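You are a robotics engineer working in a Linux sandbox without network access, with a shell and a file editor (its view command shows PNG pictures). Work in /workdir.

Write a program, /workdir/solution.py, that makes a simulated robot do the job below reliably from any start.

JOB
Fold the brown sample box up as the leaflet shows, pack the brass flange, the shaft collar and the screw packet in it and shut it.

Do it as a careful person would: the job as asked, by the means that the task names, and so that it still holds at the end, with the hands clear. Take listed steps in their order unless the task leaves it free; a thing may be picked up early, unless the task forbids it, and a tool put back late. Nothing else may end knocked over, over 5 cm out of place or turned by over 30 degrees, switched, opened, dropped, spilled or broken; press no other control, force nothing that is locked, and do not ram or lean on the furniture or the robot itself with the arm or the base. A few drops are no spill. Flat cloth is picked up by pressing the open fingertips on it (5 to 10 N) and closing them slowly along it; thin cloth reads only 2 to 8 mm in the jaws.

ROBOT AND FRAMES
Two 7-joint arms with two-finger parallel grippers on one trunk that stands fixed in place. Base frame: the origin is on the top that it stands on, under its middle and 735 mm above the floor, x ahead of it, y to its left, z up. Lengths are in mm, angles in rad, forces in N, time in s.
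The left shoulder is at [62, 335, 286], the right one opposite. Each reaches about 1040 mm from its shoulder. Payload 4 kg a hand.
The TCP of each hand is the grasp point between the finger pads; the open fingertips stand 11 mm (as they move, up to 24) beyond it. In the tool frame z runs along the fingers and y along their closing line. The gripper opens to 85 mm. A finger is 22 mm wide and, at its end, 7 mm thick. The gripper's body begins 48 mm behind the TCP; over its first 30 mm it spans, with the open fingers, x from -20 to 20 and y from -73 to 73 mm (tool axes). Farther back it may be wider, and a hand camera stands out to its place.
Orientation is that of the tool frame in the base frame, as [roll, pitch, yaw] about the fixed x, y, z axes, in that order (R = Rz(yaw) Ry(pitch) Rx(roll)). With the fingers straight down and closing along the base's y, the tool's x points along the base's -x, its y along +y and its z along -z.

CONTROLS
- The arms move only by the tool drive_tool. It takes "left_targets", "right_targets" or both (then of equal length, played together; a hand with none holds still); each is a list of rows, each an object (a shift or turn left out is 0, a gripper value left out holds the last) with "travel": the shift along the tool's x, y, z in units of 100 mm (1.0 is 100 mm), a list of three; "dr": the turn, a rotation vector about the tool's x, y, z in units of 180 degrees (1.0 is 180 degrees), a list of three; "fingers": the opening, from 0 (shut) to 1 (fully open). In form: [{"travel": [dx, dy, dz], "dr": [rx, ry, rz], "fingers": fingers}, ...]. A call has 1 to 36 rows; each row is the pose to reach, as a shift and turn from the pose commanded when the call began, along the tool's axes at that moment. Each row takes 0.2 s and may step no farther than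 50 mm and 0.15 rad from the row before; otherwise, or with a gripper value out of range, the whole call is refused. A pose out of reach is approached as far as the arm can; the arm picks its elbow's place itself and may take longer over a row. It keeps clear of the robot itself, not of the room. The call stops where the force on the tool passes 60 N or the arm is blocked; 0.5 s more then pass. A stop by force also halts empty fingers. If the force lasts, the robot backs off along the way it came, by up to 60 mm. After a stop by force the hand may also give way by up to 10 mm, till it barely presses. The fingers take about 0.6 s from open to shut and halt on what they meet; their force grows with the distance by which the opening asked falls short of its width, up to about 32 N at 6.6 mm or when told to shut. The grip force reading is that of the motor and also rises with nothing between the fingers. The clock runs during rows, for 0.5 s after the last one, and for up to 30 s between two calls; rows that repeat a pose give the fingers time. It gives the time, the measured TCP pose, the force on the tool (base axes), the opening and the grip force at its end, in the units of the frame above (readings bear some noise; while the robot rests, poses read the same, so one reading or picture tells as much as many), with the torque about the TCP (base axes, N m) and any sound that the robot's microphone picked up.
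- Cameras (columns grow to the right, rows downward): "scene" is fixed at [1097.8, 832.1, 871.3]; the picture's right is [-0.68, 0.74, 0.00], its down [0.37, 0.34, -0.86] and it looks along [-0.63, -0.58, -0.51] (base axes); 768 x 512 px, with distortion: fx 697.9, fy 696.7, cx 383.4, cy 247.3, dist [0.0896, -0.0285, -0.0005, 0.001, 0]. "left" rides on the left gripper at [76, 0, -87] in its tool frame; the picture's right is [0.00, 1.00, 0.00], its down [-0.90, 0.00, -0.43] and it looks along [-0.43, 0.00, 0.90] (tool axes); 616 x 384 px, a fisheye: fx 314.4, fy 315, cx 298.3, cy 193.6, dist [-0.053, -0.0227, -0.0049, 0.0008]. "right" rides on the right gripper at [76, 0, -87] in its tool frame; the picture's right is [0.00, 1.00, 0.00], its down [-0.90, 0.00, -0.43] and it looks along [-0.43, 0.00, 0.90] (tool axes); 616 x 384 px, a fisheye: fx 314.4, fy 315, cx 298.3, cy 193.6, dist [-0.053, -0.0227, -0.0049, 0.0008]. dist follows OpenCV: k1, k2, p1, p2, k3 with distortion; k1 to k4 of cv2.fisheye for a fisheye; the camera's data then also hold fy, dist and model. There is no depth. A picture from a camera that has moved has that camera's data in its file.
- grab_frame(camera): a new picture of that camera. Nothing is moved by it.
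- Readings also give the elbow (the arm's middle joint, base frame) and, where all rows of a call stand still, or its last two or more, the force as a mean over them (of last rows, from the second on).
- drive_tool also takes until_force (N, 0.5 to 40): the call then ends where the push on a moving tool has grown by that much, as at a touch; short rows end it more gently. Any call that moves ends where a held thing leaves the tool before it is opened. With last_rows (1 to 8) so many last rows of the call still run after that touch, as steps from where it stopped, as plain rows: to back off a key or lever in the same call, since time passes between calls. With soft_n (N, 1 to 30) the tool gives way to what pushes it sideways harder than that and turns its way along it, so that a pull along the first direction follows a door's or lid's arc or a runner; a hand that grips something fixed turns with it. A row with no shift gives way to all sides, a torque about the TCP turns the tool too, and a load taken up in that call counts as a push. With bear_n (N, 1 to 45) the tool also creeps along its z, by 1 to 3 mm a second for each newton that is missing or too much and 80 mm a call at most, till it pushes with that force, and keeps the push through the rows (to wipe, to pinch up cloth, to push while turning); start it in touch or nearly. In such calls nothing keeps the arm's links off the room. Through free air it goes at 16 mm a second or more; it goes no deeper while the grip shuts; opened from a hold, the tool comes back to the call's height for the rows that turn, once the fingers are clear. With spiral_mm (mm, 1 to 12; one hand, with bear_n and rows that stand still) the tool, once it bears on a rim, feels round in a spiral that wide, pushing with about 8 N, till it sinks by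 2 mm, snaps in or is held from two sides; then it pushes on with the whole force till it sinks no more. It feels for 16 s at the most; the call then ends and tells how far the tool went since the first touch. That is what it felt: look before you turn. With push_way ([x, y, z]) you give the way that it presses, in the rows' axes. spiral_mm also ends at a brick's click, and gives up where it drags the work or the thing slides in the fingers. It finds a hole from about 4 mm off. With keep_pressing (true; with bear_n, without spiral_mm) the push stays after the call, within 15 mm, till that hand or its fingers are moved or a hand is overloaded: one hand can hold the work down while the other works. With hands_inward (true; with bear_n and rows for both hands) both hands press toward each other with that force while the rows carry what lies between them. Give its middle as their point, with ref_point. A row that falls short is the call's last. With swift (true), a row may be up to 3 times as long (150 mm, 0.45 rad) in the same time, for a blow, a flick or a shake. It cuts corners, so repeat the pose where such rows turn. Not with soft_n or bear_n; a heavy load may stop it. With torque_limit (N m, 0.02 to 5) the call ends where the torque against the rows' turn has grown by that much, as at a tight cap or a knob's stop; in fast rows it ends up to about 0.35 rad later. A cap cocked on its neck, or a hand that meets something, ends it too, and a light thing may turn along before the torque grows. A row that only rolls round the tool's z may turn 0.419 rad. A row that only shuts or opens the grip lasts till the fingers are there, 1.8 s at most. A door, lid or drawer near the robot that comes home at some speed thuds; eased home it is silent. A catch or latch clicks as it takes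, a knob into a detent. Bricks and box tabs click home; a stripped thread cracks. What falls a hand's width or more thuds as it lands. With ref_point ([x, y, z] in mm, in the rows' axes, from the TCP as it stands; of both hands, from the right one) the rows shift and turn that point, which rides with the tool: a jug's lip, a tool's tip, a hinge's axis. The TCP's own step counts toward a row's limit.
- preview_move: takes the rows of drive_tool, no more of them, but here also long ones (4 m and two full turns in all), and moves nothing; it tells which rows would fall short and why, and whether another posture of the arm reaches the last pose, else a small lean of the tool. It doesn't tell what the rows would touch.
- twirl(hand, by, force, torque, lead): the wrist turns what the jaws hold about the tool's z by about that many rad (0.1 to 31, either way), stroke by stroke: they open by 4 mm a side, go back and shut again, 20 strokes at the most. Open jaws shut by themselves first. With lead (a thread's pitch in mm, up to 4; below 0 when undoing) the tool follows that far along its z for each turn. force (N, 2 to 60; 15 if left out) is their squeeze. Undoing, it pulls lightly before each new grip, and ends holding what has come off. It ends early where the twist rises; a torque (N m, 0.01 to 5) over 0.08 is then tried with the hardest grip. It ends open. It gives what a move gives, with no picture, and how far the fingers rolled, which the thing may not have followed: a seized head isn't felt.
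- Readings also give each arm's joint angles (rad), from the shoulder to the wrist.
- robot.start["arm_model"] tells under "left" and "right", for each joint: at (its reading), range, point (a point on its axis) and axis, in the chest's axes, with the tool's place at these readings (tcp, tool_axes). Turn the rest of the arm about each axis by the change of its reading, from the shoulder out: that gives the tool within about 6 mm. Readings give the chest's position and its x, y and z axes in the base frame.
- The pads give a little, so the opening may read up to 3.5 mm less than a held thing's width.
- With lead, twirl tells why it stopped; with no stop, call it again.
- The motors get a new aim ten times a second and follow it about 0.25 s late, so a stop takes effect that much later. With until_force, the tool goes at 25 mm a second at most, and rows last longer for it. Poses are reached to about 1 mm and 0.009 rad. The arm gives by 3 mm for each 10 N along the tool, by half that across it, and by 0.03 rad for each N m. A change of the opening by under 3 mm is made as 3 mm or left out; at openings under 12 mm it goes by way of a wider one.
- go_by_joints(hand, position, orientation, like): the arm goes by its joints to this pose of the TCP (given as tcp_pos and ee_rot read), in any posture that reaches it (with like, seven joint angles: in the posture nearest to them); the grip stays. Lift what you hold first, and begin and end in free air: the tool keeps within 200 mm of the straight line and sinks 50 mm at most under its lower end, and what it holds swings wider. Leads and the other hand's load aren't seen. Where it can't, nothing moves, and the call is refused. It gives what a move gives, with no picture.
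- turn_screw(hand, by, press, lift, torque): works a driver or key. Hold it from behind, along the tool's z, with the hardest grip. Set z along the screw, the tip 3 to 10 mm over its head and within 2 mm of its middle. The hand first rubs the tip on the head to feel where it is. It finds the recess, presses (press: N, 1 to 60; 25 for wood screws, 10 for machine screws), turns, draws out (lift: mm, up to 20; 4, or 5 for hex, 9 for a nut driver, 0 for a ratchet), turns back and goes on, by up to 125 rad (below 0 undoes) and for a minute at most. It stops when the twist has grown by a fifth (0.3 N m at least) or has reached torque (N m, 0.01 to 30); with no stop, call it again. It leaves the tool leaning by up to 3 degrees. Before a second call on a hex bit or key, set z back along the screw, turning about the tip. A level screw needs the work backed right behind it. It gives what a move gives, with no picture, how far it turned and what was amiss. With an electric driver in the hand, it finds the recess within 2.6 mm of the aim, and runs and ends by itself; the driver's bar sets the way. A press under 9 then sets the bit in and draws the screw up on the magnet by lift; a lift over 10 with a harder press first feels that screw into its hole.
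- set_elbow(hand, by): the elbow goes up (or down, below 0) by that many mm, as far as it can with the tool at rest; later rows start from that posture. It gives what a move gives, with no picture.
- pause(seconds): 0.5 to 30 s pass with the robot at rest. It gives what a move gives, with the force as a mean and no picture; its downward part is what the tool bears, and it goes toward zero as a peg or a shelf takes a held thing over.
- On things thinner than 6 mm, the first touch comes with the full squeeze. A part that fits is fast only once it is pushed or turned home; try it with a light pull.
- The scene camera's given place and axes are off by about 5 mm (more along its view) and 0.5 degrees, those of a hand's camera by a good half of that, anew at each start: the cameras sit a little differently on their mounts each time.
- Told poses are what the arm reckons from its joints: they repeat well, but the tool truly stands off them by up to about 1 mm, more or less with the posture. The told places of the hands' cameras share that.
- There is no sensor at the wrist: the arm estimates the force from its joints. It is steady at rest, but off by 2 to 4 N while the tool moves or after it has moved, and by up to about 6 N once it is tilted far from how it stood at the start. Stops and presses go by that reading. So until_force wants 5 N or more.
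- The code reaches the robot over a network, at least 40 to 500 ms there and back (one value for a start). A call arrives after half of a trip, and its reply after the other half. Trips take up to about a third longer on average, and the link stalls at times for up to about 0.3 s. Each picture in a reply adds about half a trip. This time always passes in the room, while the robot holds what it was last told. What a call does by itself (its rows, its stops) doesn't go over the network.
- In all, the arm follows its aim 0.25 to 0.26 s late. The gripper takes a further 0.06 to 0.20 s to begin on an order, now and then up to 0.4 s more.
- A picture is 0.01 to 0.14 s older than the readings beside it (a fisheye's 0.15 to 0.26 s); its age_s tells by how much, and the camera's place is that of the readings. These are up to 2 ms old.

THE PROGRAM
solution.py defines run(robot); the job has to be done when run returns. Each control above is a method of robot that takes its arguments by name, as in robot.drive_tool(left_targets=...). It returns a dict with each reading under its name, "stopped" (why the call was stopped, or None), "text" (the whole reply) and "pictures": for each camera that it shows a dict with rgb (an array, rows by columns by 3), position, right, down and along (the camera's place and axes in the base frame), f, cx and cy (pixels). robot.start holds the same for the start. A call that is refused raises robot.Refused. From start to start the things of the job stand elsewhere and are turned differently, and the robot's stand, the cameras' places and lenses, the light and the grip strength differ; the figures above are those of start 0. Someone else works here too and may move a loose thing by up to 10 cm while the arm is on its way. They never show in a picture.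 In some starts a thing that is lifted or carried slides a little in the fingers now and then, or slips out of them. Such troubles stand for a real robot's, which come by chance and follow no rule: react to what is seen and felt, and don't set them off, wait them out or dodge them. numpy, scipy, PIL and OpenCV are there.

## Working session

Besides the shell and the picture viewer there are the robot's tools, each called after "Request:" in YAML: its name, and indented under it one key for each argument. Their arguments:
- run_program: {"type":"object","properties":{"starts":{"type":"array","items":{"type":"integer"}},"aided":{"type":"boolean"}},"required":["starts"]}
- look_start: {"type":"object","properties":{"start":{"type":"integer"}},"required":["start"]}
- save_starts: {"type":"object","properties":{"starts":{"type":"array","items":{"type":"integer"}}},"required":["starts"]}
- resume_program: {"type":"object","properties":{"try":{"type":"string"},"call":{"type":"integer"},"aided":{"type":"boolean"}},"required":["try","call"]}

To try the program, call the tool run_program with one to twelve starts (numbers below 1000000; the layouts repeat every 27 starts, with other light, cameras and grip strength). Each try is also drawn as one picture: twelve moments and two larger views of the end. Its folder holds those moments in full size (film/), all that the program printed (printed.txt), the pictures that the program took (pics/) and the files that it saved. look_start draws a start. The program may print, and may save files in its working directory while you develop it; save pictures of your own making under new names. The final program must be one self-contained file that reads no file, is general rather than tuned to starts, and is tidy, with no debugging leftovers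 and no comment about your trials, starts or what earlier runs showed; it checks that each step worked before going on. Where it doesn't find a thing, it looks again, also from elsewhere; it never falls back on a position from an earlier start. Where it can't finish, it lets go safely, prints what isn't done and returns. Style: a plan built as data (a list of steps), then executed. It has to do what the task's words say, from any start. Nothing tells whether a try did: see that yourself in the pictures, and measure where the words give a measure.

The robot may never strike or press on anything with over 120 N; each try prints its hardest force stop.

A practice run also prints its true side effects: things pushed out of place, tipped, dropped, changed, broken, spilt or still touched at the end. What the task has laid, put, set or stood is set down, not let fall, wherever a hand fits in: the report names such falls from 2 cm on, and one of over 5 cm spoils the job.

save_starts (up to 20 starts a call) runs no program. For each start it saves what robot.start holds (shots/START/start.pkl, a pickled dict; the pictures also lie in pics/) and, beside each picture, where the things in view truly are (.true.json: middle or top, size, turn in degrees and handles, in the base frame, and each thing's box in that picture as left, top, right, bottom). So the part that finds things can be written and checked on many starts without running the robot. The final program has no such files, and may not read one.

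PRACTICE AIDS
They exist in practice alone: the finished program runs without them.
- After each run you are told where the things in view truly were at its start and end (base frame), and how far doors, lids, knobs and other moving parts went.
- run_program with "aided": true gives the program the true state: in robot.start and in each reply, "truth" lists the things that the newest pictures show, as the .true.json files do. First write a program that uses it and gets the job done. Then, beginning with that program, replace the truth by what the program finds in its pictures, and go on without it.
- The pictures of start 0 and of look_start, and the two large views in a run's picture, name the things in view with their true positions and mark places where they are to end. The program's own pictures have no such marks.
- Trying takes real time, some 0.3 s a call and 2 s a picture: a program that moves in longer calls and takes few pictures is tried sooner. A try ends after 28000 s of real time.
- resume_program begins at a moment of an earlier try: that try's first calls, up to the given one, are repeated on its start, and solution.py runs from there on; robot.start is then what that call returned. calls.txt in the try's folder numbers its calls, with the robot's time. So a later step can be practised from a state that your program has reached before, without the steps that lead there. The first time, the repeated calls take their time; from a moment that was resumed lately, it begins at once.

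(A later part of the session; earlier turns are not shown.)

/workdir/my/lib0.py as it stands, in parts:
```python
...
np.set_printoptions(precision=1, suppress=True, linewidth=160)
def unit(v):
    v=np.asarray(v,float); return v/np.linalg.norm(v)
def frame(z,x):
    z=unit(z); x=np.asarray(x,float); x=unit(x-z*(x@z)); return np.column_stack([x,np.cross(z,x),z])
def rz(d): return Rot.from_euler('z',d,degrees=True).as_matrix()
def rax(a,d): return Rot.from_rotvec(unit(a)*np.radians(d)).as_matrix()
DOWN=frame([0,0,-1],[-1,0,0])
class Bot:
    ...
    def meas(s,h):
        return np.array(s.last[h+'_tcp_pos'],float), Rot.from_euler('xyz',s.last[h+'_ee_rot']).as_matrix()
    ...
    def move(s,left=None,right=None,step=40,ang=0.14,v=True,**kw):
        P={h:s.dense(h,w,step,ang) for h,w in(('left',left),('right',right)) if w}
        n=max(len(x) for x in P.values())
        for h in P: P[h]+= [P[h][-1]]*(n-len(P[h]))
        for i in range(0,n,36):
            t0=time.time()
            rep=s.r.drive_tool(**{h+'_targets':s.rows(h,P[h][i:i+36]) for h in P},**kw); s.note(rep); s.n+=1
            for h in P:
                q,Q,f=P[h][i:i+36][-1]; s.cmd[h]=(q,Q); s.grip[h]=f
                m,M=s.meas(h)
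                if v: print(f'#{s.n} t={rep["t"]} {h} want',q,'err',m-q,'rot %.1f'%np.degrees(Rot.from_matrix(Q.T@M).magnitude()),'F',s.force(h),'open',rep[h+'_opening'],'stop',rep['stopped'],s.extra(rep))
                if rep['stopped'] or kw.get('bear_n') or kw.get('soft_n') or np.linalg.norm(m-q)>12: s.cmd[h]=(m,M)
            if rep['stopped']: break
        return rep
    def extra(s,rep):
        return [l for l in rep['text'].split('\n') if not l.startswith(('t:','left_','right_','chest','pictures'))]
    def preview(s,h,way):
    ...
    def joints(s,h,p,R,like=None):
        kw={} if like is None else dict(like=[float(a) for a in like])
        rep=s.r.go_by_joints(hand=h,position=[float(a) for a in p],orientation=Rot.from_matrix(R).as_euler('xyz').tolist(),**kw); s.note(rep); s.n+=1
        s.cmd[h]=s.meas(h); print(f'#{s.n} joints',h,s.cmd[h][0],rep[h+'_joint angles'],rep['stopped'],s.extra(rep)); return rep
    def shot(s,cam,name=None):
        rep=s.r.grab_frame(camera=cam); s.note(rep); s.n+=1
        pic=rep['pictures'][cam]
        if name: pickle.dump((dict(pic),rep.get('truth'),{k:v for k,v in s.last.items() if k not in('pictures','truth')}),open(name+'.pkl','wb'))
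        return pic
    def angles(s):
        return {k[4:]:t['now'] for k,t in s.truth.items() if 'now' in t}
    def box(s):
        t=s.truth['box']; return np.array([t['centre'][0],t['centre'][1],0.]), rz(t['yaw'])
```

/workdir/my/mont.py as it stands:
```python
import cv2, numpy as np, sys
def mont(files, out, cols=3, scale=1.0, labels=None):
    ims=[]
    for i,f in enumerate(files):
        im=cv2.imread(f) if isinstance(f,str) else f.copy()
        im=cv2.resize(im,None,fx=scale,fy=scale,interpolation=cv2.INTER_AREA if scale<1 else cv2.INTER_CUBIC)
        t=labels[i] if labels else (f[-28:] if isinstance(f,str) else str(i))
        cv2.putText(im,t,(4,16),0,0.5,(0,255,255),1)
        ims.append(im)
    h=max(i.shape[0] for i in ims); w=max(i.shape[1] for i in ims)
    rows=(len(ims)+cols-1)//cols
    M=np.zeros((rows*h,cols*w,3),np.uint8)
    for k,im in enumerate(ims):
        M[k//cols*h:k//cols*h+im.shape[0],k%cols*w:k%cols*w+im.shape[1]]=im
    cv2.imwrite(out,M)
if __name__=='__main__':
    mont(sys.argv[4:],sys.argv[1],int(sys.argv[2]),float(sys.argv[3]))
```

```bash
cd /workdir; ls -R runs/004_start20 | head -50; head -c 2500 runs/004_start20/printed.txt; cat runs/004_start20/calls.txt; python3 my/mont.py my/a.png 2 1.5 runs/004_start20/pics/*left.png
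```

```text
runs/004_start20:
calls.txt
film
film.png
pics
printed.txt
solution.py
v0.pkl
v1.pkl
v2.pkl

runs/004_start20/film:
00_0s.png
01_0s.png
02_5s.png
03_5s.png
04_5s.png
05_11s.png
06_11s.png
07_12s.png
08_12s.png
09_12s.png
10_12s.png
11_12s.png

runs/004_start20/pics:
000_left.json
000_left.png
000_right.json
000_right.png
000_scene.json
000_scene.png
005_left.json
005_left.png
008_left.json
008_left.png
011_left.json
011_left.png
012_scene.json
012_scene.png
<class 'list'> [{'name': 'brown sample box', 'centre': [234.0, -3.0, 2.0], 'size': [153.0, 123.0, 3.0], 'yaw': 85.0, 'tilt': 0, 'foot_top_z': [0.0, 3.0]}, {'name': 'brass flange', 'centre': [256.0, -243.0, 9.0], 'size': [44.0, 44.0, 18.0], 'yaw': 132.0, 'tilt': 0, 'foot_top_z': [0.0, 18.0]}, {'name': 'brown sample
#1 t=2.1 left want [250. 100. 250.] err [-0.3  0.8 -0.1] rot 0.1 F [2.6 1.2 0. ] open 85.1 stop None ["left joints allow a turn about the tool's z of: [0.873, -5.236]"]
wall 0.911067008972168
t: 2.1
left_tcp_pos: [249.7, 100.8, 249.9]
left_ee_rot: [3.14, 0.002, -3.142]
left_wrist_force: [2.6, 1.2, 0.0]
left_ft_torque: [-0.03, 0.16, 0.12]
left_opening: 85.1
left_gripper_force: 0.1
left_joint angles: [0.34, 0.072, -0.565, 1.995, 0.045, 1.086, 2.215]
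left_elbow: [87.0, 327.1, 705.9]
right_tcp_pos: [416.3, -349.9, 266.0]
right_ee_rot: [3.141, 0.002, -3.14]
right_wrist_force: [-0.1, -0.2, -0.4]
right_ft_torque: [0.07, -0.01, -0.01]
right_opening: 85.1
right_gripper_force: 0.0
right_joint angles: [1.019, 0.449, 1.525, 1.848, -0.468, 1.299, -2.506]
right_elbow: [168.9, -174.7, 662.0]
left joints allow a turn about the tool's z of: [0.873, -5.236]
chest position: [0.1, -0.0, 285.9]
chest axes: [[1.0, 0.0, 0.0], [0.0, 1.0, 0.0], [0.0, 0.0, 1.0]]
dict_keys(['stopped', 'text', 't', 'left_tcp_pos', 'left_ee_rot', 'left_wrist_force', 'left_ft_torque', 'left_opening', 'left_gripper_force', 'left_joint angles', 'left_elbow', 'right_tcp_pos', 'right_ee_rot', 'right_wrist_force', 'right_ft_torque', 'right_opening', 'right_gripper_force', 'right_joint angles', 'right_elbow', "left joints allow a turn about the tool's z of", 'chest position', 'chest axes', 'truth', 'pictures']) dict_keys([])
left hand would fall short: row 1 (row 1: the arm would meet the robot's body; short by 14.0 mm and 0.0 rad; no clear posture reaches the last pose from here; it does with the tool turned by [-0.192, 0.192, 0.0] rad about the base axes)
left hand would fall short: row 1 (row 1: joint 4 at its end (1 is at the shoulder); short by 63.0 mm and 0.0 rad; no clear posture reaches the last pose from here; it does with the tool turned by [0.0, 0.262, 0.0] rad about the base axes)
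#2 t=4.7 left want [300.  50. 200.] err [-0.1 -0.6 -0.6] rot 0.2 F [ 0.1  1.  -0.1] open 85.1 stop None ["left joints allow a turn about the tool's z of: [2.094, -6.283]"]
shot 1.0433754920959473 [0.436, 0.325, -0.543, 1.901, 0.201, 0.972, 2.072]
#4 t=6.9 left want [294.  -3. 120.] err [ 0.1 -0.4 -0.2] rot 0.21 2.1 s drive_tool
2 2.6 s preview_move
3 3.0 s preview_move
4 4.7 s drive_tool
5 5.2 s grab_frame
6 6.9 s drive_tool
7 7.4 s grab_frame
8 10.9 s drive_tool
9 11.3 s grab_frame
10 12.0 s grab_frame
```

View /workdir/my/a.png

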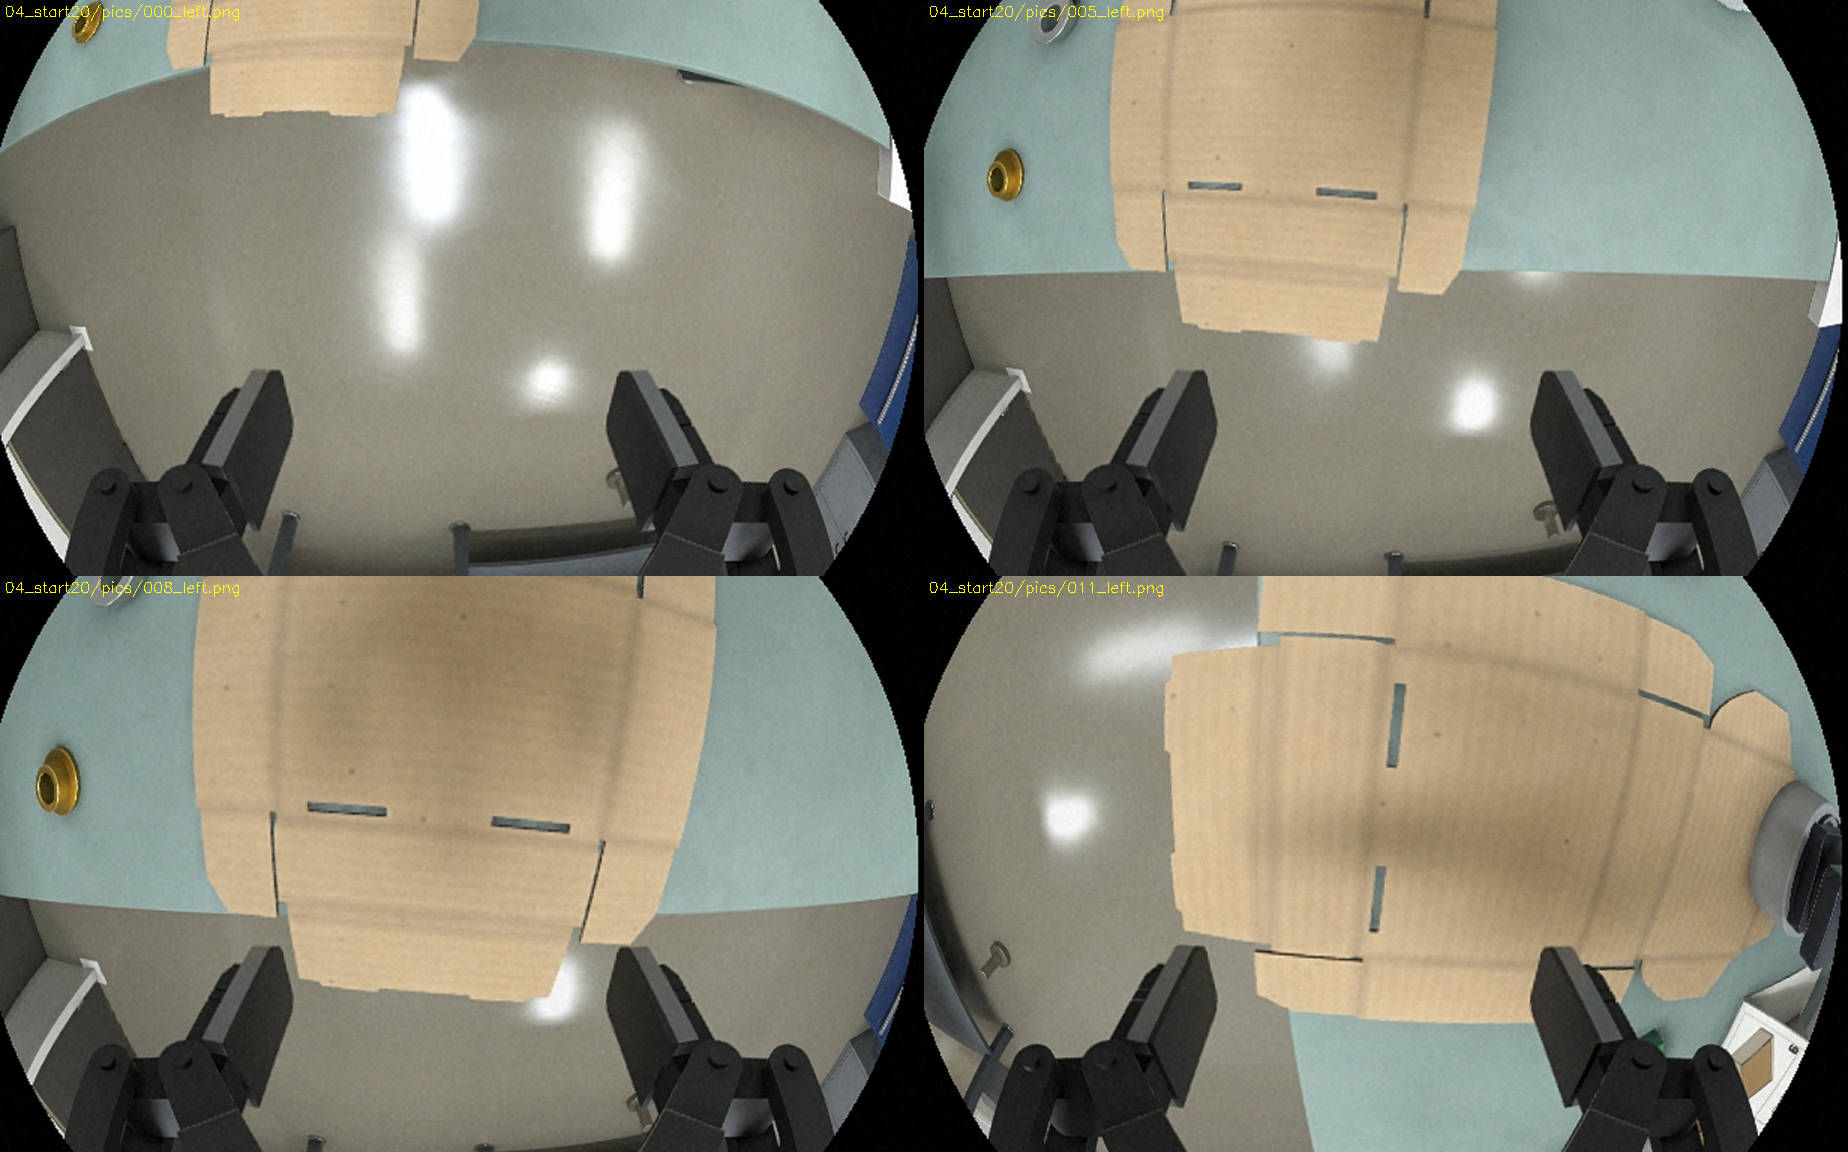

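```bash
cd /workdir; cat > my/cam.py <<'E'
import numpy as np, cv2, json
def load(png):
    d=json.load(open(png[:-4]+'.json')); d={k:(np.array(v) if isinstance(v,list) else v) for k,v in d.items()}
    d['rgb']=cv2.imread(png)[...,::-1].copy(); return d
def project(pic,P):
    d=np.asarray(P,float)-pic['position']
    x,y,z=d@pic['right'],d@pic['down'],d@pic['along']; k=pic['dist']
    if pic['model']=='fisheye':
        r=np.hypot(x,y)+1e-9; t=np.arctan2(r,z); t2=t*t
        s=t*(1+t2*(k[0]+t2*(k[1]+t2*(k[2]+t2*k[3]))))/r; a,b=x*s,y*s; ok=t<1.15
    else:
        zz=np.maximum(z,1e-6); x,y=x/zz,y/zz; r2=x*x+y*y; s=1+r2*(k[0]+r2*(k[1]+r2*k[4]))
        a=x*s+2*k[2]*x*y+k[3]*(r2+2*x*x); b=y*s+k[2]*(r2+2*y*y)+2*k[3]*x*y; ok=(z>0)&(r2<1)
    return np.stack([pic['cx']+pic['f']*a,pic['cy']+pic['fy']*b],-1),ok
def rect(pic,o,ex,ey,xr,yr,res):
    X,Y=np.meshgrid(np.arange(xr[0],xr[1],res),np.arange(yr[1],yr[0],-res))
    uv,ok=project(pic,o+X[...,None]*ex+Y[...,None]*ey); uv[~ok]=-10
    return cv2.remap(pic['rgb'],uv[...,0].astype('f4'),uv[...,1].astype('f4'),cv2.INTER_CUBIC)
def grid(im,xr,yr,res,st=20):
    im=im.copy(); o=im.copy()
    for x in range(int(np.ceil(xr[0]/st))*st,xr[1],st):
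        u=int(round((x-xr[0])/res)); cv2.line(o,(u,0),(u,im.shape[0]),(0,0,255),1); cv2.putText(im,str(x),(u+1,12),0,0.35,(255,255,0),1)
    for y in range(int(np.ceil(yr[0]/st))*st,yr[1],st):
        v=int(round((yr[1]-y)/res)); cv2.line(o,(0,v),(im.shape[1],v),(0,0,255),1); cv2.putText(im,str(y),(1,v-1),0,0.35,(255,255,0),1)
    return cv2.addWeighted(im,0.8,o,0.2,0)
E
cat > my/e2.py <<'E'
def run(robot):
    b=Bot(robot)
    c,B=b.box()
    b.move(left=[((400,300,300),DOWN)])
    b.move(left=[((300,200,250),rz(90)@DOWN)],right=[((450,-200,350),DOWN)])
    for i,y in enumerate([200,170,100,0,-60]):
        cam=c+B@np.array([0,y,0])+[0,0,230 if i!=1 else 170]
        R=rz(90)@DOWN
        R=rax(R[:,1],25)@R
        b.move(left=[(cam-R@np.array([76,0,-87]),R)])
        b.shot('left',f'v{i}')
    b.move(left=[((350,250,300),DOWN)])
    t=b.truth['leaflet']; L=np.array(t['centre']); n=rz(t['yaw'])@np.array([0,-1,0]); ax=rz(t['yaw'])[:,0]
    for i,s in enumerate([-90,90]):
        tgt=L+ax*s+n*30; look=unit(-n*0.6+[0,0,-0.8]); cam=tgt-look*230
        R=frame(look,n); R=rax(R[:,1],25)@R
        b.joints('right',cam-R@np.array([76,0,-87]),R)
        b.shot('right')
E
cat my/lib0.py my/e2.py > solution.py
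```

```text
(no output)
```

Request:
run_program:
  starts: [26]
  aided: true

```text
start 26: the program ran to its end; ended at 26 s after 17 calls; force stops 0; side effects: none; picture: runs/005_start26/film.png
truly, at the start (base frame, mm): brown sample box middle [168.0, -1.0, 2.0], turned -108.0 degrees; brass flange middle [12.0, 110.0, 9.0], turned 101.0 degrees; brown sample box inside top [169.0, -1.0, 3.0], turned -108.0 degrees; shaft collar middle [89.0, 166.0, 9.0], turned 82.0 degrees; screw packet middle [134.0, -212.0, 9.0], turned 90.0 degrees; brown sample box lid flap middle [393.0, -75.0, 2.0], turned to 0.0 degrees (shut 90.0, open 0.0); brown sample box lid middle [323.0, -52.0, 2.0], turned to -0.0 degrees (shut 90.0, open 0.0); brown sample box right lid wing middle [297.0, -137.0, 2.0], turned to 0.0 degrees (shut 90.0, open 0.0); brown sample box left lid wing middle [353.0, 31.0, 2.0], turned to 0.0 degrees (shut 90.0, open 0.0); brown sample box back wall middle [248.0, -27.0, 2.0], turned to -0.0 degrees (shut 90.0, open 0.0); brown sample box right back ear middle [216.0, -121.0, 2.0], turned to 0.0 degrees (shut 90.0, open 0.0); leaflet middle [403.0, -424.0, 133.0], turned -94.0 degrees; brown sample box left back ear middle [278.0, 67.0, 2.0], turned to 0.0 degrees (shut 90.0, open 0.0); brown sample box left side middle [199.0, 93.0, 2.0], turned to -0.0 degrees (shut 90.0, open 0.0); brown sample box right side middle [137.0, -95.0, 2.0], turned to -0.0 degrees (shut 90.0, open 0.0)
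truly, at the end (base frame, mm): brown sample box middle [168.0, -1.0, 2.0], turned -108.0 degrees; brass flange middle [12.0, 110.0, 9.0], turned 101.0 degrees; brown sample box inside top [169.0, -1.0, 3.0], turned -108.0 degrees; shaft collar middle [89.0, 166.0, 9.0], turned 82.0 degrees; screw packet middle [134.0, -212.0, 9.0], turned 90.0 degrees; leaflet middle [403.0, -424.0, 133.0], turned -94.0 degrees; brown sample box left back ear middle [278.0, 67.0, 2.0], turned to 0.0 degrees (shut 90.0, open 0.0); brown sample box left side middle [199.0, 93.0, 2.0], turned to -0.0 degrees (shut 90.0, open 0.0); brown sample box left lid wing middle [353.0, 31.0, 2.0], turned to 0.0 degrees (shut 90.0, open 0.0); brown sample box left front ear middle [116.0, 120.0, 2.0], turned to -0.0 degrees (shut 90.0, open 0.0); brown sample box back wall middle [248.0, -27.0, 2.0], turned to -0.0 degrees (shut 90.0, open 0.0); brown sample box lid middle [323.0, -52.0, 2.0], turned to -0.0 degrees (shut 90.0, open 0.0); brown sample box lid flap middle [393.0, -75.0, 2.0], turned to 0.0 degrees (shut 90.0, open 0.0); brown sample box right lid wing middle [297.0, -137.0, 2.0], turned to 0.0 degrees (shut 90.0, open 0.0)
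truly, parts that move: brown sample box lid flap turns from 90 (shut) to 0 (open) degrees: 0 at the start, 0 to 0 on the way, 0 at the end; brown sample box lid turns from 90 (shut) to 0 (open) degrees: -0 at the start, -0 to -0 on the way, -0 at the end; brown sample box right lid wing turns from 90 (shut) to 0 (open) degrees: 0 at the start, 0 to 0 on the way, 0 at the end; brown sample box left lid wing turns from 90 (shut) to 0 (open) degrees: 0 at the start, 0 to 0 on the way, 0 at the end; brown sample box back wall turns from 90 (shut) to 0 (open) degrees: -0 at the start, -0 to -0 on the way, -0 at the end; brown sample box right back ear turns from 90 (shut) to 0 (open) degrees: 0 at the start, 0 to 0 on the way, 0 at the end; brown sample box left back ear turns from 90 (shut) to 0 (open) degrees: 0 at the start, 0 to 0 on the way, 0 at the end; brown sample box left side turns from 90 (shut) to 0 (open) degrees: -0 at the start, -0 to -0 on the way, -0 at the end
#1 t=1.2 left want [400. 300. 300.] err [-0.8  0.  -0.4] rot 0.2 F [ 3.1  0.8 -1.2] open 85.1 stop None ["left joints allow a turn about the tool's z of: [1.222, -6.109]"]
#2 t=4.3 left want [300. 200. 250.] err [-0.3 -0.1  0.4] rot 0.3 F [-0.6  0.7 -0.4] open 85.1 stop None ["left joints allow a turn about the tool's z of: [3.491, -4.014]", "right joints allow a turn about the tool's z of: [5.934, -1.222]"]
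#2 t=4.3 right want [ 450. -200.  350.] err [-0.3  0.6 -0.3] rot 0.0 F [-0.9  0.2  0.2] open 85.1 stop None ["left joints allow a turn about the tool's z of: [3.491, -4.014]", "right joints allow a turn about the tool's z of: [5.934, -1.222]"]
#3 t=6.5 left want [358.2 -30.7 119. ] err [-0.4 -0.4 -0. ] rot 0.3 F [-1.5  2.2 -0.9] open 85.1 stop None ["left joints allow a turn about the tool's z of: [3.316, -4.887]"]
#5 t=7.8 left want [329.7 -21.4  59. ] err [0.7 0.  0.1] rot 0.1 F [0.6 1.2 0.8] open 85.1 stop None ["left joints allow a turn about the tool's z of: [3.491, -5.236]"]
#7 t=9.5 left want [263.1   0.2 119. ] err [ 0.1 -0.1 -0.3] rot 0.1 F [-0.3  0.4 -2.4] open 85.1 stop None ["left joints allow a turn about the tool's z of: [3.665, -5.061]"]
#9 t=14.1 left want [168.   31.1 119. ] err [ 0.8 -1.7  1.4] rot 0.3 F [-0.2  0.2 -1. ] open 85.1 stop None ["left joints allow a turn about the tool's z of: [0.0, 0.0]"]
#11 t=15.2 left want [110.9  49.7 119. ] err [ 58.2 -20.4   1.2] rot 0.3 F [-0.2  0.2 -1.1] open 85.1 stop None ['left hand out of reach, approached as far as the arm can: row 1 (row 1: joint 4 at its end (1 is at the shoulder); short by 32.0 mm and 0.0 rad)', "left joints allow a turn about the tool's z of: [4.189, -1.92]"]
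#13 t=19.1 left want [350. 250. 300.] err [ 0.4  0.  -0.1] rot 0.4 F [-0.2  0.6 -0.4] open 85.1 stop None ["left joints allow a turn about the tool's z of: [1.571, -5.76]"]
#14 joints right [ 333.7 -329.   247.4] [1.211, -0.335, 0.899, 2.248, 0.422, 0.953, 2.531] None []
#16 joints right [ 321.1 -508.4  247.5] [1.292, -0.911, 1.066, 2.138, 0.869, 1.382, 2.606] None []
```

```bash
cd /workdir; ls runs/005_start26/pics; python3 - <<'E'
import sys; sys.path.insert(0,'my')
from cam import *; from mont import mont
import glob
def B(y): y=np.radians(y); return np.array([np.cos(y),np.sin(y),0]),np.array([-np.sin(y),np.cos(y),0])
ex,ey=B(-108)
f=sorted(glob.glob('runs/005_start26/pics/*left.png'))
a=grid(rect(load(f[1]),np.array([168,-1,3.]),ex,ey,(-135,135),(40,270),0.3),(-135,135),(40,270),0.3)
ex,ey=B(85)
b=grid(rect(load('runs/004_start20/pics/008_left.png'),np.array([234,-3,3.]),ex,ey,(-135,135),(-170,60),0.3),(-135,135),(-170,60),0.3)
mont([a[...,::-1],b[...,::-1]],'my/a.png',2,1)
mont(sorted(glob.glob('runs/005_start26/pics/*right.png'))[1:],'my/b.png',2,1.5)
E
```

```text
000_left.json
000_left.png
000_right.json
000_right.png
000_scene.json
000_scene.png
005_left.json
005_left.png
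007_left.json
007_left.png
009_left.json
009_left.png
012_left.json
012_left.png
014_left.json
014_left.png
018_right.json
018_right.png
020_right.json
020_right.png
```

View /workdir/my/a.png

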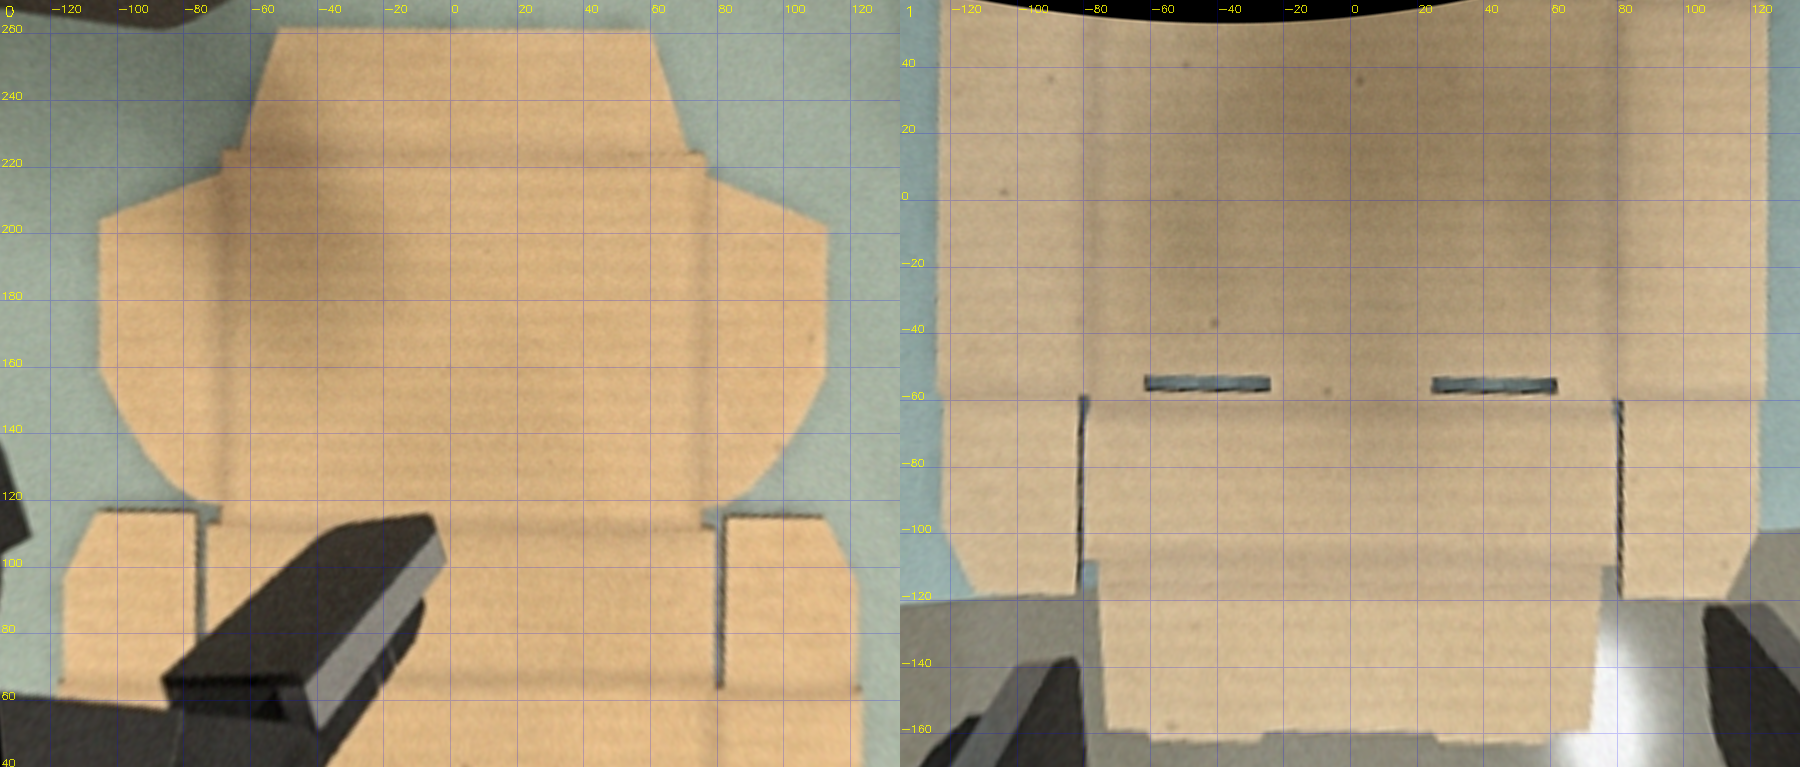

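View /workdir/my/b.png

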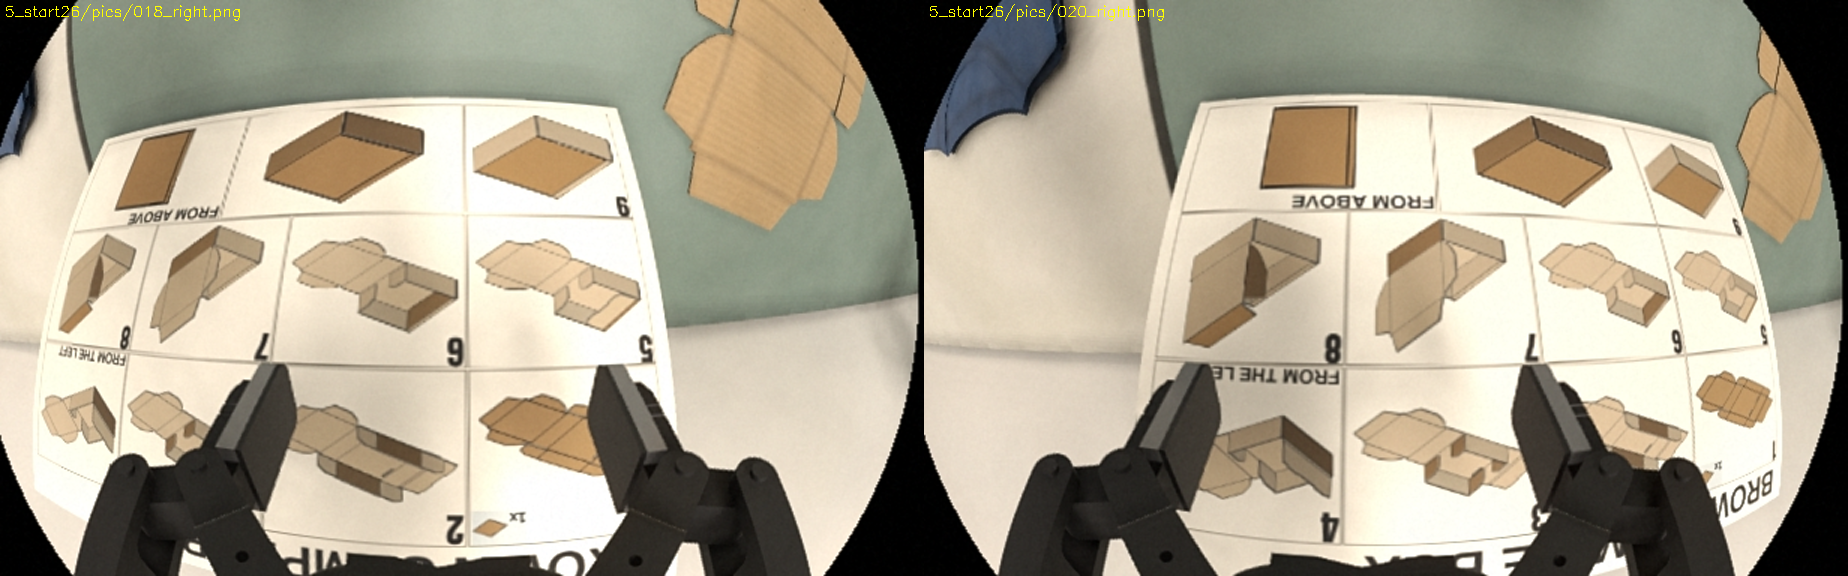

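```bash
cd /workdir; python3 - <<'E'
s=open('my/lib0.py').read()
s=s.replace("def unit(v):","""_LOG=open('log.txt','w')
def print(*a):
    _LOG.write(' '.join(str(x) for x in a)+'\\n'); _LOG.flush()
def unit(v):""",1)
s=s.replace("""if not l.startswith(('t:','left_','right_','chest','pictures'))]""","""if not l.startswith(('t:','left_','right_','chest','pictures','left joints allow','right joints allow'))] or ''""")
s=s.replace("""        return {k[4:]:t['now'] for k,t in s.truth.items() if 'now' in t}""","""        ab=lambda k:''.join(w[0] for w in k.split()[1:]).upper()
        t=s.truth['box']
        return ' '.join(f"{ab(k)}={t['now']:.0f}" for k,t in sorted(s.truth.items()) if 'now' in t and abs(t['now'])>0.5)+f" | box {t['centre']} yaw {t['yaw']} tilt {t['tilt']}" """)
s=s.replace("'stop',rep['stopped'],s.extra(rep))","rep['stopped'] or '',s.extra(rep),s.angles() if s.truth else '')")
open('my/lib0.py','w').write(s)
E
cat > my/e3.py <<'E'
def run(robot):
    b=Bot(robot)
    c,B=b.box()
    W=lambda x,y,z: c+B@np.array([x,y,z],float)
    RL=frame([0,0,-1],-B[:,1]); RR=RL
    b.move(left=[((400,200,250),rz(90)@DOWN,0),((350,200,200),RL)],right=[((400,-200,250),rz(-90)@DOWN,0),((350,-200,200),RR)])
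    b.move(left=[(W(140,-10,50),RL)],right=[(W(-60,-10,50),RR)])
    b.shot('left'); b.shot('right'); b.shot('scene')
    b.move(left=[(W(140,-10,10),RL)],until_force=6)
    zt=b.meas('left')[0][2]
    b.move(left=[(W(140,-10,zt+3),RL)])
    b.move(right=[(W(-60,-10,10),RR)],until_force=6)
    b.move(right=[(None,),(None,),(None,),(None,)],bear_n=15,keep_pressing=True)
    print(b.last['left_joint angles'],b.last['right_joint angles'])
    z0=zt+1.5
    b.move(left=[(W(132,-10,z0),RL)])
    b.move(left=[(W(122,-10,z0),RL)],until_force=6,step=1)
    p=B.T@(b.meas('left')[0]-c); print('touch',p)
    b.shot('left')
    for a in [5,10,20,30,45,60]:
        a=np.radians(a)
        b.move(left=[(W(p[0]-44*(1-np.cos(a))-0.5,-10,z0+min(40*np.sin(a),14)),RL)],step=2)
    b.shot('left'); b.shot('scene')
    b.move(left=[(W(135,-10,z0+14),RL)],step=5)
    for x in [90,84,78,72,66,60]:
        b.move(left=[(W(x,-10,z0+30),RL)],step=5)
        b.move(left=[(W(125,-10,z0+14),RL)],step=10)
    b.shot('left'); b.shot('scene')
E
cat my/lib0.py my/e3.py > solution.py
```

```text
(no output)
```

Request:
run_program:
  starts: [20]
  aided: true

```text
start 20: the program ran to its end; ended at 69 s after 35 calls; force stops 0; side effects: none; picture: runs/006_start20/film.png
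truly, at the start (base frame, mm): brown sample box middle [234.0, -3.0, 2.0], turned 85.0 degrees; brass flange middle [256.0, -243.0, 9.0], turned 132.0 degrees; brown sample box inside top [232.0, -3.0, 3.0], turned 85.0 degrees; shaft collar middle [142.0, -176.0, 9.0], turned -160.0 degrees; screw packet middle [85.0, 182.0, 9.0], turned 123.0 degrees; brown sample box right front ear middle [329.0, 87.0, 2.0], turned to -0.0 degrees (shut 90.0, open 0.0); brown sample box inner wall middle [369.0, -16.0, 2.0], turned to -0.0 degrees (shut 90.0, open 0.0); brown sample box wall top middle [344.0, -13.0, 2.0], turned to -0.0 degrees (shut 90.0, open 0.0); brown sample box front wall middle [318.0, -11.0, 2.0], turned to -0.0 degrees (shut 90.0, open 0.0); brown sample box right side middle [243.0, 95.0, 2.0], turned to -0.0 degrees (shut 90.0, open 0.0); brown sample box left front ear middle [311.0, -110.0, 2.0], turned to -0.0 degrees (shut 90.0, open 0.0); brown sample box right back ear middle [160.0, 103.0, 2.0], turned to 0.0 degrees (shut 90.0, open 0.0); brown sample box left side middle [225.0, -102.0, 2.0], turned to -0.0 degrees (shut 90.0, open 0.0); brown sample box back wall middle [150.0, 4.0, 2.0], turned to -0.0 degrees (shut 90.0, open 0.0); brown sample box left back ear middle [142.0, -94.0, 2.0], turned to 0.0 degrees (shut 90.0, open 0.0); brown sample box right lid wing middle [77.0, 100.0, 2.0], turned to 0.0 degrees (shut 90.0, open 0.0)
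truly, at the end (base frame, mm): brown sample box middle [233.0, -7.0, 2.0], turned 85.0 degrees; brass flange middle [256.0, -243.0, 9.0], turned 132.0 degrees; brown sample box inside top [232.0, -7.0, 3.0], turned 85.0 degrees; shaft collar middle [142.0, -176.0, 9.0], turned -160.0 degrees; screw packet middle [85.0, 182.0, 9.0], turned 123.0 degrees; brown sample box right side middle [243.0, 92.0, 2.0], turned to -0.1 degrees (shut 90.0, open 0.0); brown sample box right front ear middle [329.0, 83.0, 2.0], turned to 0.1 degrees (shut 90.0, open 0.0); brown sample box right back ear middle [159.0, 99.0, 2.0], turned to 0.1 degrees (shut 90.0, open 0.0); brown sample box front wall middle [317.0, -15.0, 2.0], turned to 0.0 degrees (shut 90.0, open 0.0); brown sample box back wall middle [149.0, 1.0, 2.0], turned to -0.0 degrees (shut 90.0, open 0.0); brown sample box wall top middle [343.0, -17.0, 2.0], turned to -0.0 degrees (shut 90.0, open 0.0); brown sample box inner wall middle [368.0, -20.0, 2.0], turned to -0.0 degrees (shut 90.0, open 0.0); brown sample box right lid wing middle [77.0, 97.0, 2.0], turned to -0.0 degrees (shut 90.0, open 0.0); brown sample box lid middle [71.0, 9.0, 2.0], turned to 0.0 degrees (shut 90.0, open 0.0); brown sample box left side middle [224.0, -106.0, 2.0], turned to 0.0 degrees (shut 90.0, open 0.0); brown sample box left front ear middle [310.0, -114.0, 2.0], turned to 0.0 degrees (shut 90.0, open 0.0)
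truly, parts that move: brown sample box right front ear turns from 90 (shut) to 0 (open) degrees: -0 at the start, -0 to 0.1 on the way, 0.1 at the end; brown sample box inner wall turns from 90 (shut) to 0 (open) degrees: -0 at the start, -0 to -0 on the way, -0 at the end; brown sample box wall top turns from 90 (shut) to 0 (open) degrees: -0 at the start, -0 to -0 on the way, -0 at the end; brown sample box front wall turns from 90 (shut) to 0 (open) degrees: -0 at the start, -0 to -0 on the way, 0 at the end; brown sample box right side turns from 90 (shut) to 0 (open) degrees: -0 at the start, -0.1 to -0 on the way, -0.1 at the end; brown sample box left front ear turns from 90 (shut) to 0 (open) degrees: -0 at the start, -0 to -0 on the way, 0 at the end; brown sample box right back ear turns from 90 (shut) to 0 (open) degrees: 0 at the start, 0 to 0.1 on the way, 0.1 at the end; brown sample box left side turns from 90 (shut) to 0 (open) degrees: -0 at the start, -0 to -0 on the way, 0 at the end
```

```bash
cd /workdir; cat > my/last.sh <<'E'
ls -d /workdir/runs/* | sort -t/ -k4 -n | tail -1
E
chmod +x my/last.sh; cat $(my/last.sh)/log.txt
```

```text
#1 t=2.6 left want [350. 200. 200.] err [ 62.6 -27.4  47.7] rot 107.7 F [ 2.1 -0.1 -0.5] open 0.0  ['right hand out of reach, approached as far as the arm can: row 9 (row 9: joint 6, 7 at its end (1 is at the shoulder); short by 13.0 mm and 0.14 rad)']  | box [234.0, -3.0, 2.0] yaw 85.0 tilt 0
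#1 t=2.6 right want [ 350. -200.  200.] err [ 54.8 -50.5  54.6] rot 125.2 F [ 1.4 -0.3 -0.6] open 0.0  ['right hand out of reach, approached as far as the arm can: row 9 (row 9: joint 6, 7 at its end (1 is at the shoulder); short by 13.0 mm and 0.14 rad)']  | box [234.0, -3.0, 2.0] yaw 85.0 tilt 0
#2 t=3.8 left want [256.2 135.6  50. ] err [145.5  34.4 183.5] rot 99.8 F [ 0.5 -0.4 -0.6] open 0.0  ['right hand out of reach, approached as far as the arm can: row 1 (row 1: joint 6, 7 at its end (1 is at the shoulder); short by 19.0 mm and 0.122 rad)']  | box [234.0, -3.0, 2.0] yaw 85.0 tilt 0
#2 t=3.8 right want [238.7 -63.6  50. ] err [ 165.4 -187.2  203.3] rot 124.8 F [-0.1  1.7 -0.1] open 0.0  ['right hand out of reach, approached as far as the arm can: row 1 (row 1: joint 6, 7 at its end (1 is at the shoulder); short by 19.0 mm and 0.122 rad)']  | box [234.0, -3.0, 2.0] yaw 85.0 tilt 0
#6 t=17.4 left want [256.2 135.6  10. ] err [ 8.  2. 14.] rot 5.8 F [ 1.8 -0.2  0.5] open 0.0 stopped in row 13 (left hand): the force on the tool changed by as much as was asked; the commanded pose now lies on the row's line, as far along as the tool got ["stopped in row 13 (left hand): the force on the tool changed by as much as was asked; the commanded pose now lies on the row's line, as far along as the tool got"]  | box [234.0, -3.0, 2.0] yaw 85.0 tilt 0
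#7 t=18.5 left want [256.2 135.6  27. ] err [ 0.4  0.7 -0.4] rot 0.2 F [0.  0.5 0.5] open 0.0    | box [234.0, -3.0, 2.0] yaw 85.0 tilt 0
#8 t=19.6 right want [238.7 -63.6  10. ] err [ 163.8 -187.6  242.5] rot 124.4 F [-1.9  0.9  0.5] open 0.0  ['right hand out of reach, approached as far as the arm can: row 1 (row 1: joint 6, 7 at its end (1 is at the shoulder); short by 20.0 mm and 0.122 rad)']  | box [234.0, -3.0, 2.0] yaw 85.0 tilt 0
#9 t=21.3 right want [ 402.5 -251.2  252.5] err [  0.4   0.4 -19.8] rot 0.0 F [ 0.1 -1.8  1.8] open 0.0    | box [234.0, -3.0, 2.0] yaw 85.0 tilt 0
[0.857, 0.546, 0.112, 2.414, -0.311, 0.194, -0.363] [1.03, 1.264, 2.232, 1.932, -0.998, 2.025, -3.056]
#10 t=22.5 left want [255.5 127.6  25.5] err [ 0.3 -0.3  0.1] rot 0.3 F [1.  0.9 1.4] open 0.0    | box [234.0, -3.0, 2.0] yaw 85.0 tilt 0
#11 t=25.4 left want [254.6 117.7  25.5] err [0.5 0.8 0.5] rot 0.3 F [1.3 1.1 3.7] open 0.0    | box [233.0, -7.0, 2.0] yaw 85.0 tilt 0
touch [122.9 -10.4  26. ]
#13 t=27.4 left want [254.6 117.9  29. ] err [-0.   0.2  0. ] rot 0.3 F [ 0.9 -0.5  1.8] open 0.0    | box [233.0, -7.0, 2.0] yaw 85.0 tilt 0
#14 t=28.8 left want [254.6 117.4  32.4] err [ 0.1 -0.1  0.6] rot 0.3 F [-0.1  0.5 -0.1] open 0.0    | box [233.0, -7.0, 2.0] yaw 85.0 tilt 0
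#15 t=30.5 left want [254.4 115.4  39.2] err [ 0.  -0.2  0. ] rot 0.3 F [1.  0.4 1.3] open 0.0    | box [233.0, -7.0, 2.0] yaw 85.0 tilt 0
#16 t=31.8 left want [254.1 112.2  39.5] err [-0.   0.4 -0.4] rot 0.3 F [0.9 1.1 1.4] open 0.0    | box [233.0, -7.0, 2.0] yaw 85.0 tilt 0
#17 t=33.6 left want [253.5 105.2  39.5] err [ 0.3  0.4 -0.3] rot 0.3 F [0.7 0.6 1.3] open 0.0    | box [233.0, -7.0, 2.0] yaw 85.0 tilt 0
#18 t=35.5 left want [252.7  96.1  39.5] err [ 0.3  0.2 -0.3] rot 0.3 F [ 1.2  1.2 -0.1] open 0.0    | box [233.0, -7.0, 2.0] yaw 85.0 tilt 0
#21 t=39.2 left want [255.7 130.6  39.5] err [ 0.5  0.5 -0.1] rot 0.3 F [1.3 0.8 0.6] open 0.0    | box [233.0, -7.0, 2.0] yaw 85.0 tilt 0
#22 t=43.0 left want [251.8  85.8  55.5] err [ 0.7  3.7 -0.9] rot 0.3 F [0.7 1.8 1. ] open 0.0  ['left hand out of reach, approached as far as the arm can: row 10 (row 10: the arm would meet the other arm; short by 4.0 mm and 0.0 rad)']  | box [233.0, -7.0, 2.0] yaw 85.0 tilt 0
#23 t=44.8 left want [254.9 120.7  39.5] err [ 0.7  3.8 -1.7] rot 0.3 F [ 0.9 -0.2  0.6] open 0.0    | box [233.0, -7.0, 2.0] yaw 85.0 tilt 0
#24 t=47.5 left want [251.3  79.8  55.5] err [ 1.   7.8 -2.7] rot 0.3 F [ 1.5  2.  -0.5] open 0.0  ['left hand out of reach, approached as far as the arm can: row 9 (row 9: the arm would meet the other arm; short by 4.0 mm and 0.0 rad)']  | box [233.0, -7.0, 2.0] yaw 85.0 tilt 0
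#25 t=49.5 left want [254.9 120.7  39.5] err [ 0.7  7.8 -3.2] rot 0.3 F [ 1.6  0.1 -1.6] open 0.0    | box [233.0, -7.0, 2.0] yaw 85.0 tilt 0
#26 t=52.4 left want [250.8  73.8  55.5] err [ 1.1 12.8 -4.5] rot 0.3 F [0.5 1.7 0.7] open 0.0  ['left hand out of reach, approached as far as the arm can: row 10 (row 10: the arm would meet the other arm; short by 5.0 mm and 0.0 rad)']  | box [233.0, -7.0, 2.0] yaw 85.0 tilt 0
#27 t=54.2 left want [254.9 120.7  39.5] err [-0.2 -0.2 -0.5] rot 0.2 F [1.8 0.8 2.5] open 0.0    | box [233.0, -7.0, 2.0] yaw 85.0 tilt 0
#28 t=56.9 left want [250.2  67.9  55.5] err [ 1.2 16.6 -5.1] rot 0.2 F [ 0.4  1.1 -1. ] open 0.0  ['left hand out of reach, approached as far as the arm can: row 9 (row 9: the arm would meet the other arm; short by 4.0 mm and 0.0 rad)']  | box [233.0, -7.0, 2.0] yaw 85.0 tilt 0
#29 t=58.7 left want [254.9 120.7  39.5] err [ 0.1  0.5 -0.3] rot 0.4 F [ 1.2  1.8 -0.4] open 0.0    | box [233.0, -7.0, 2.0] yaw 85.0 tilt 0
#30 t=61.5 left want [249.7  61.9  55.5] err [ 2.1 22.3 -6. ] rot 0.5 F [1.8 1.6 0.9] open 0.0  ['left hand out of reach, approached as far as the arm can: row 9 (row 9: the arm would meet the other arm; short by 4.0 mm and 0.0 rad)']  | box [233.0, -7.0, 2.0] yaw 85.0 tilt 0
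#31 t=63.2 left want [254.9 120.7  39.5] err [ 0.  -0.2  0.3] rot 0.3 F [-0.3  0.  -0.8] open 0.0    | box [233.0, -7.0, 2.0] yaw 85.0 tilt 0
#32 t=66.0 left want [249.2  55.9  55.5] err [ 2.8 29.7 -6.8] rot 0.3 F [ 2.3  1.1 -0.5] open 0.0  ['left hand out of reach, approached as far as the arm can: row 9 (row 9: the arm would meet the other arm; short by 7.0 mm and 0.0 rad)']  | box [233.0, -7.0, 2.0] yaw 85.0 tilt 0
#33 t=67.7 left want [254.9 120.7  39.5] err [-0.7 -0.6 -0.5] rot 0.4 F [0.9 0.  1. ] open 0.0    | box [233.0, -7.0, 2.0] yaw 85.0 tilt 0
```

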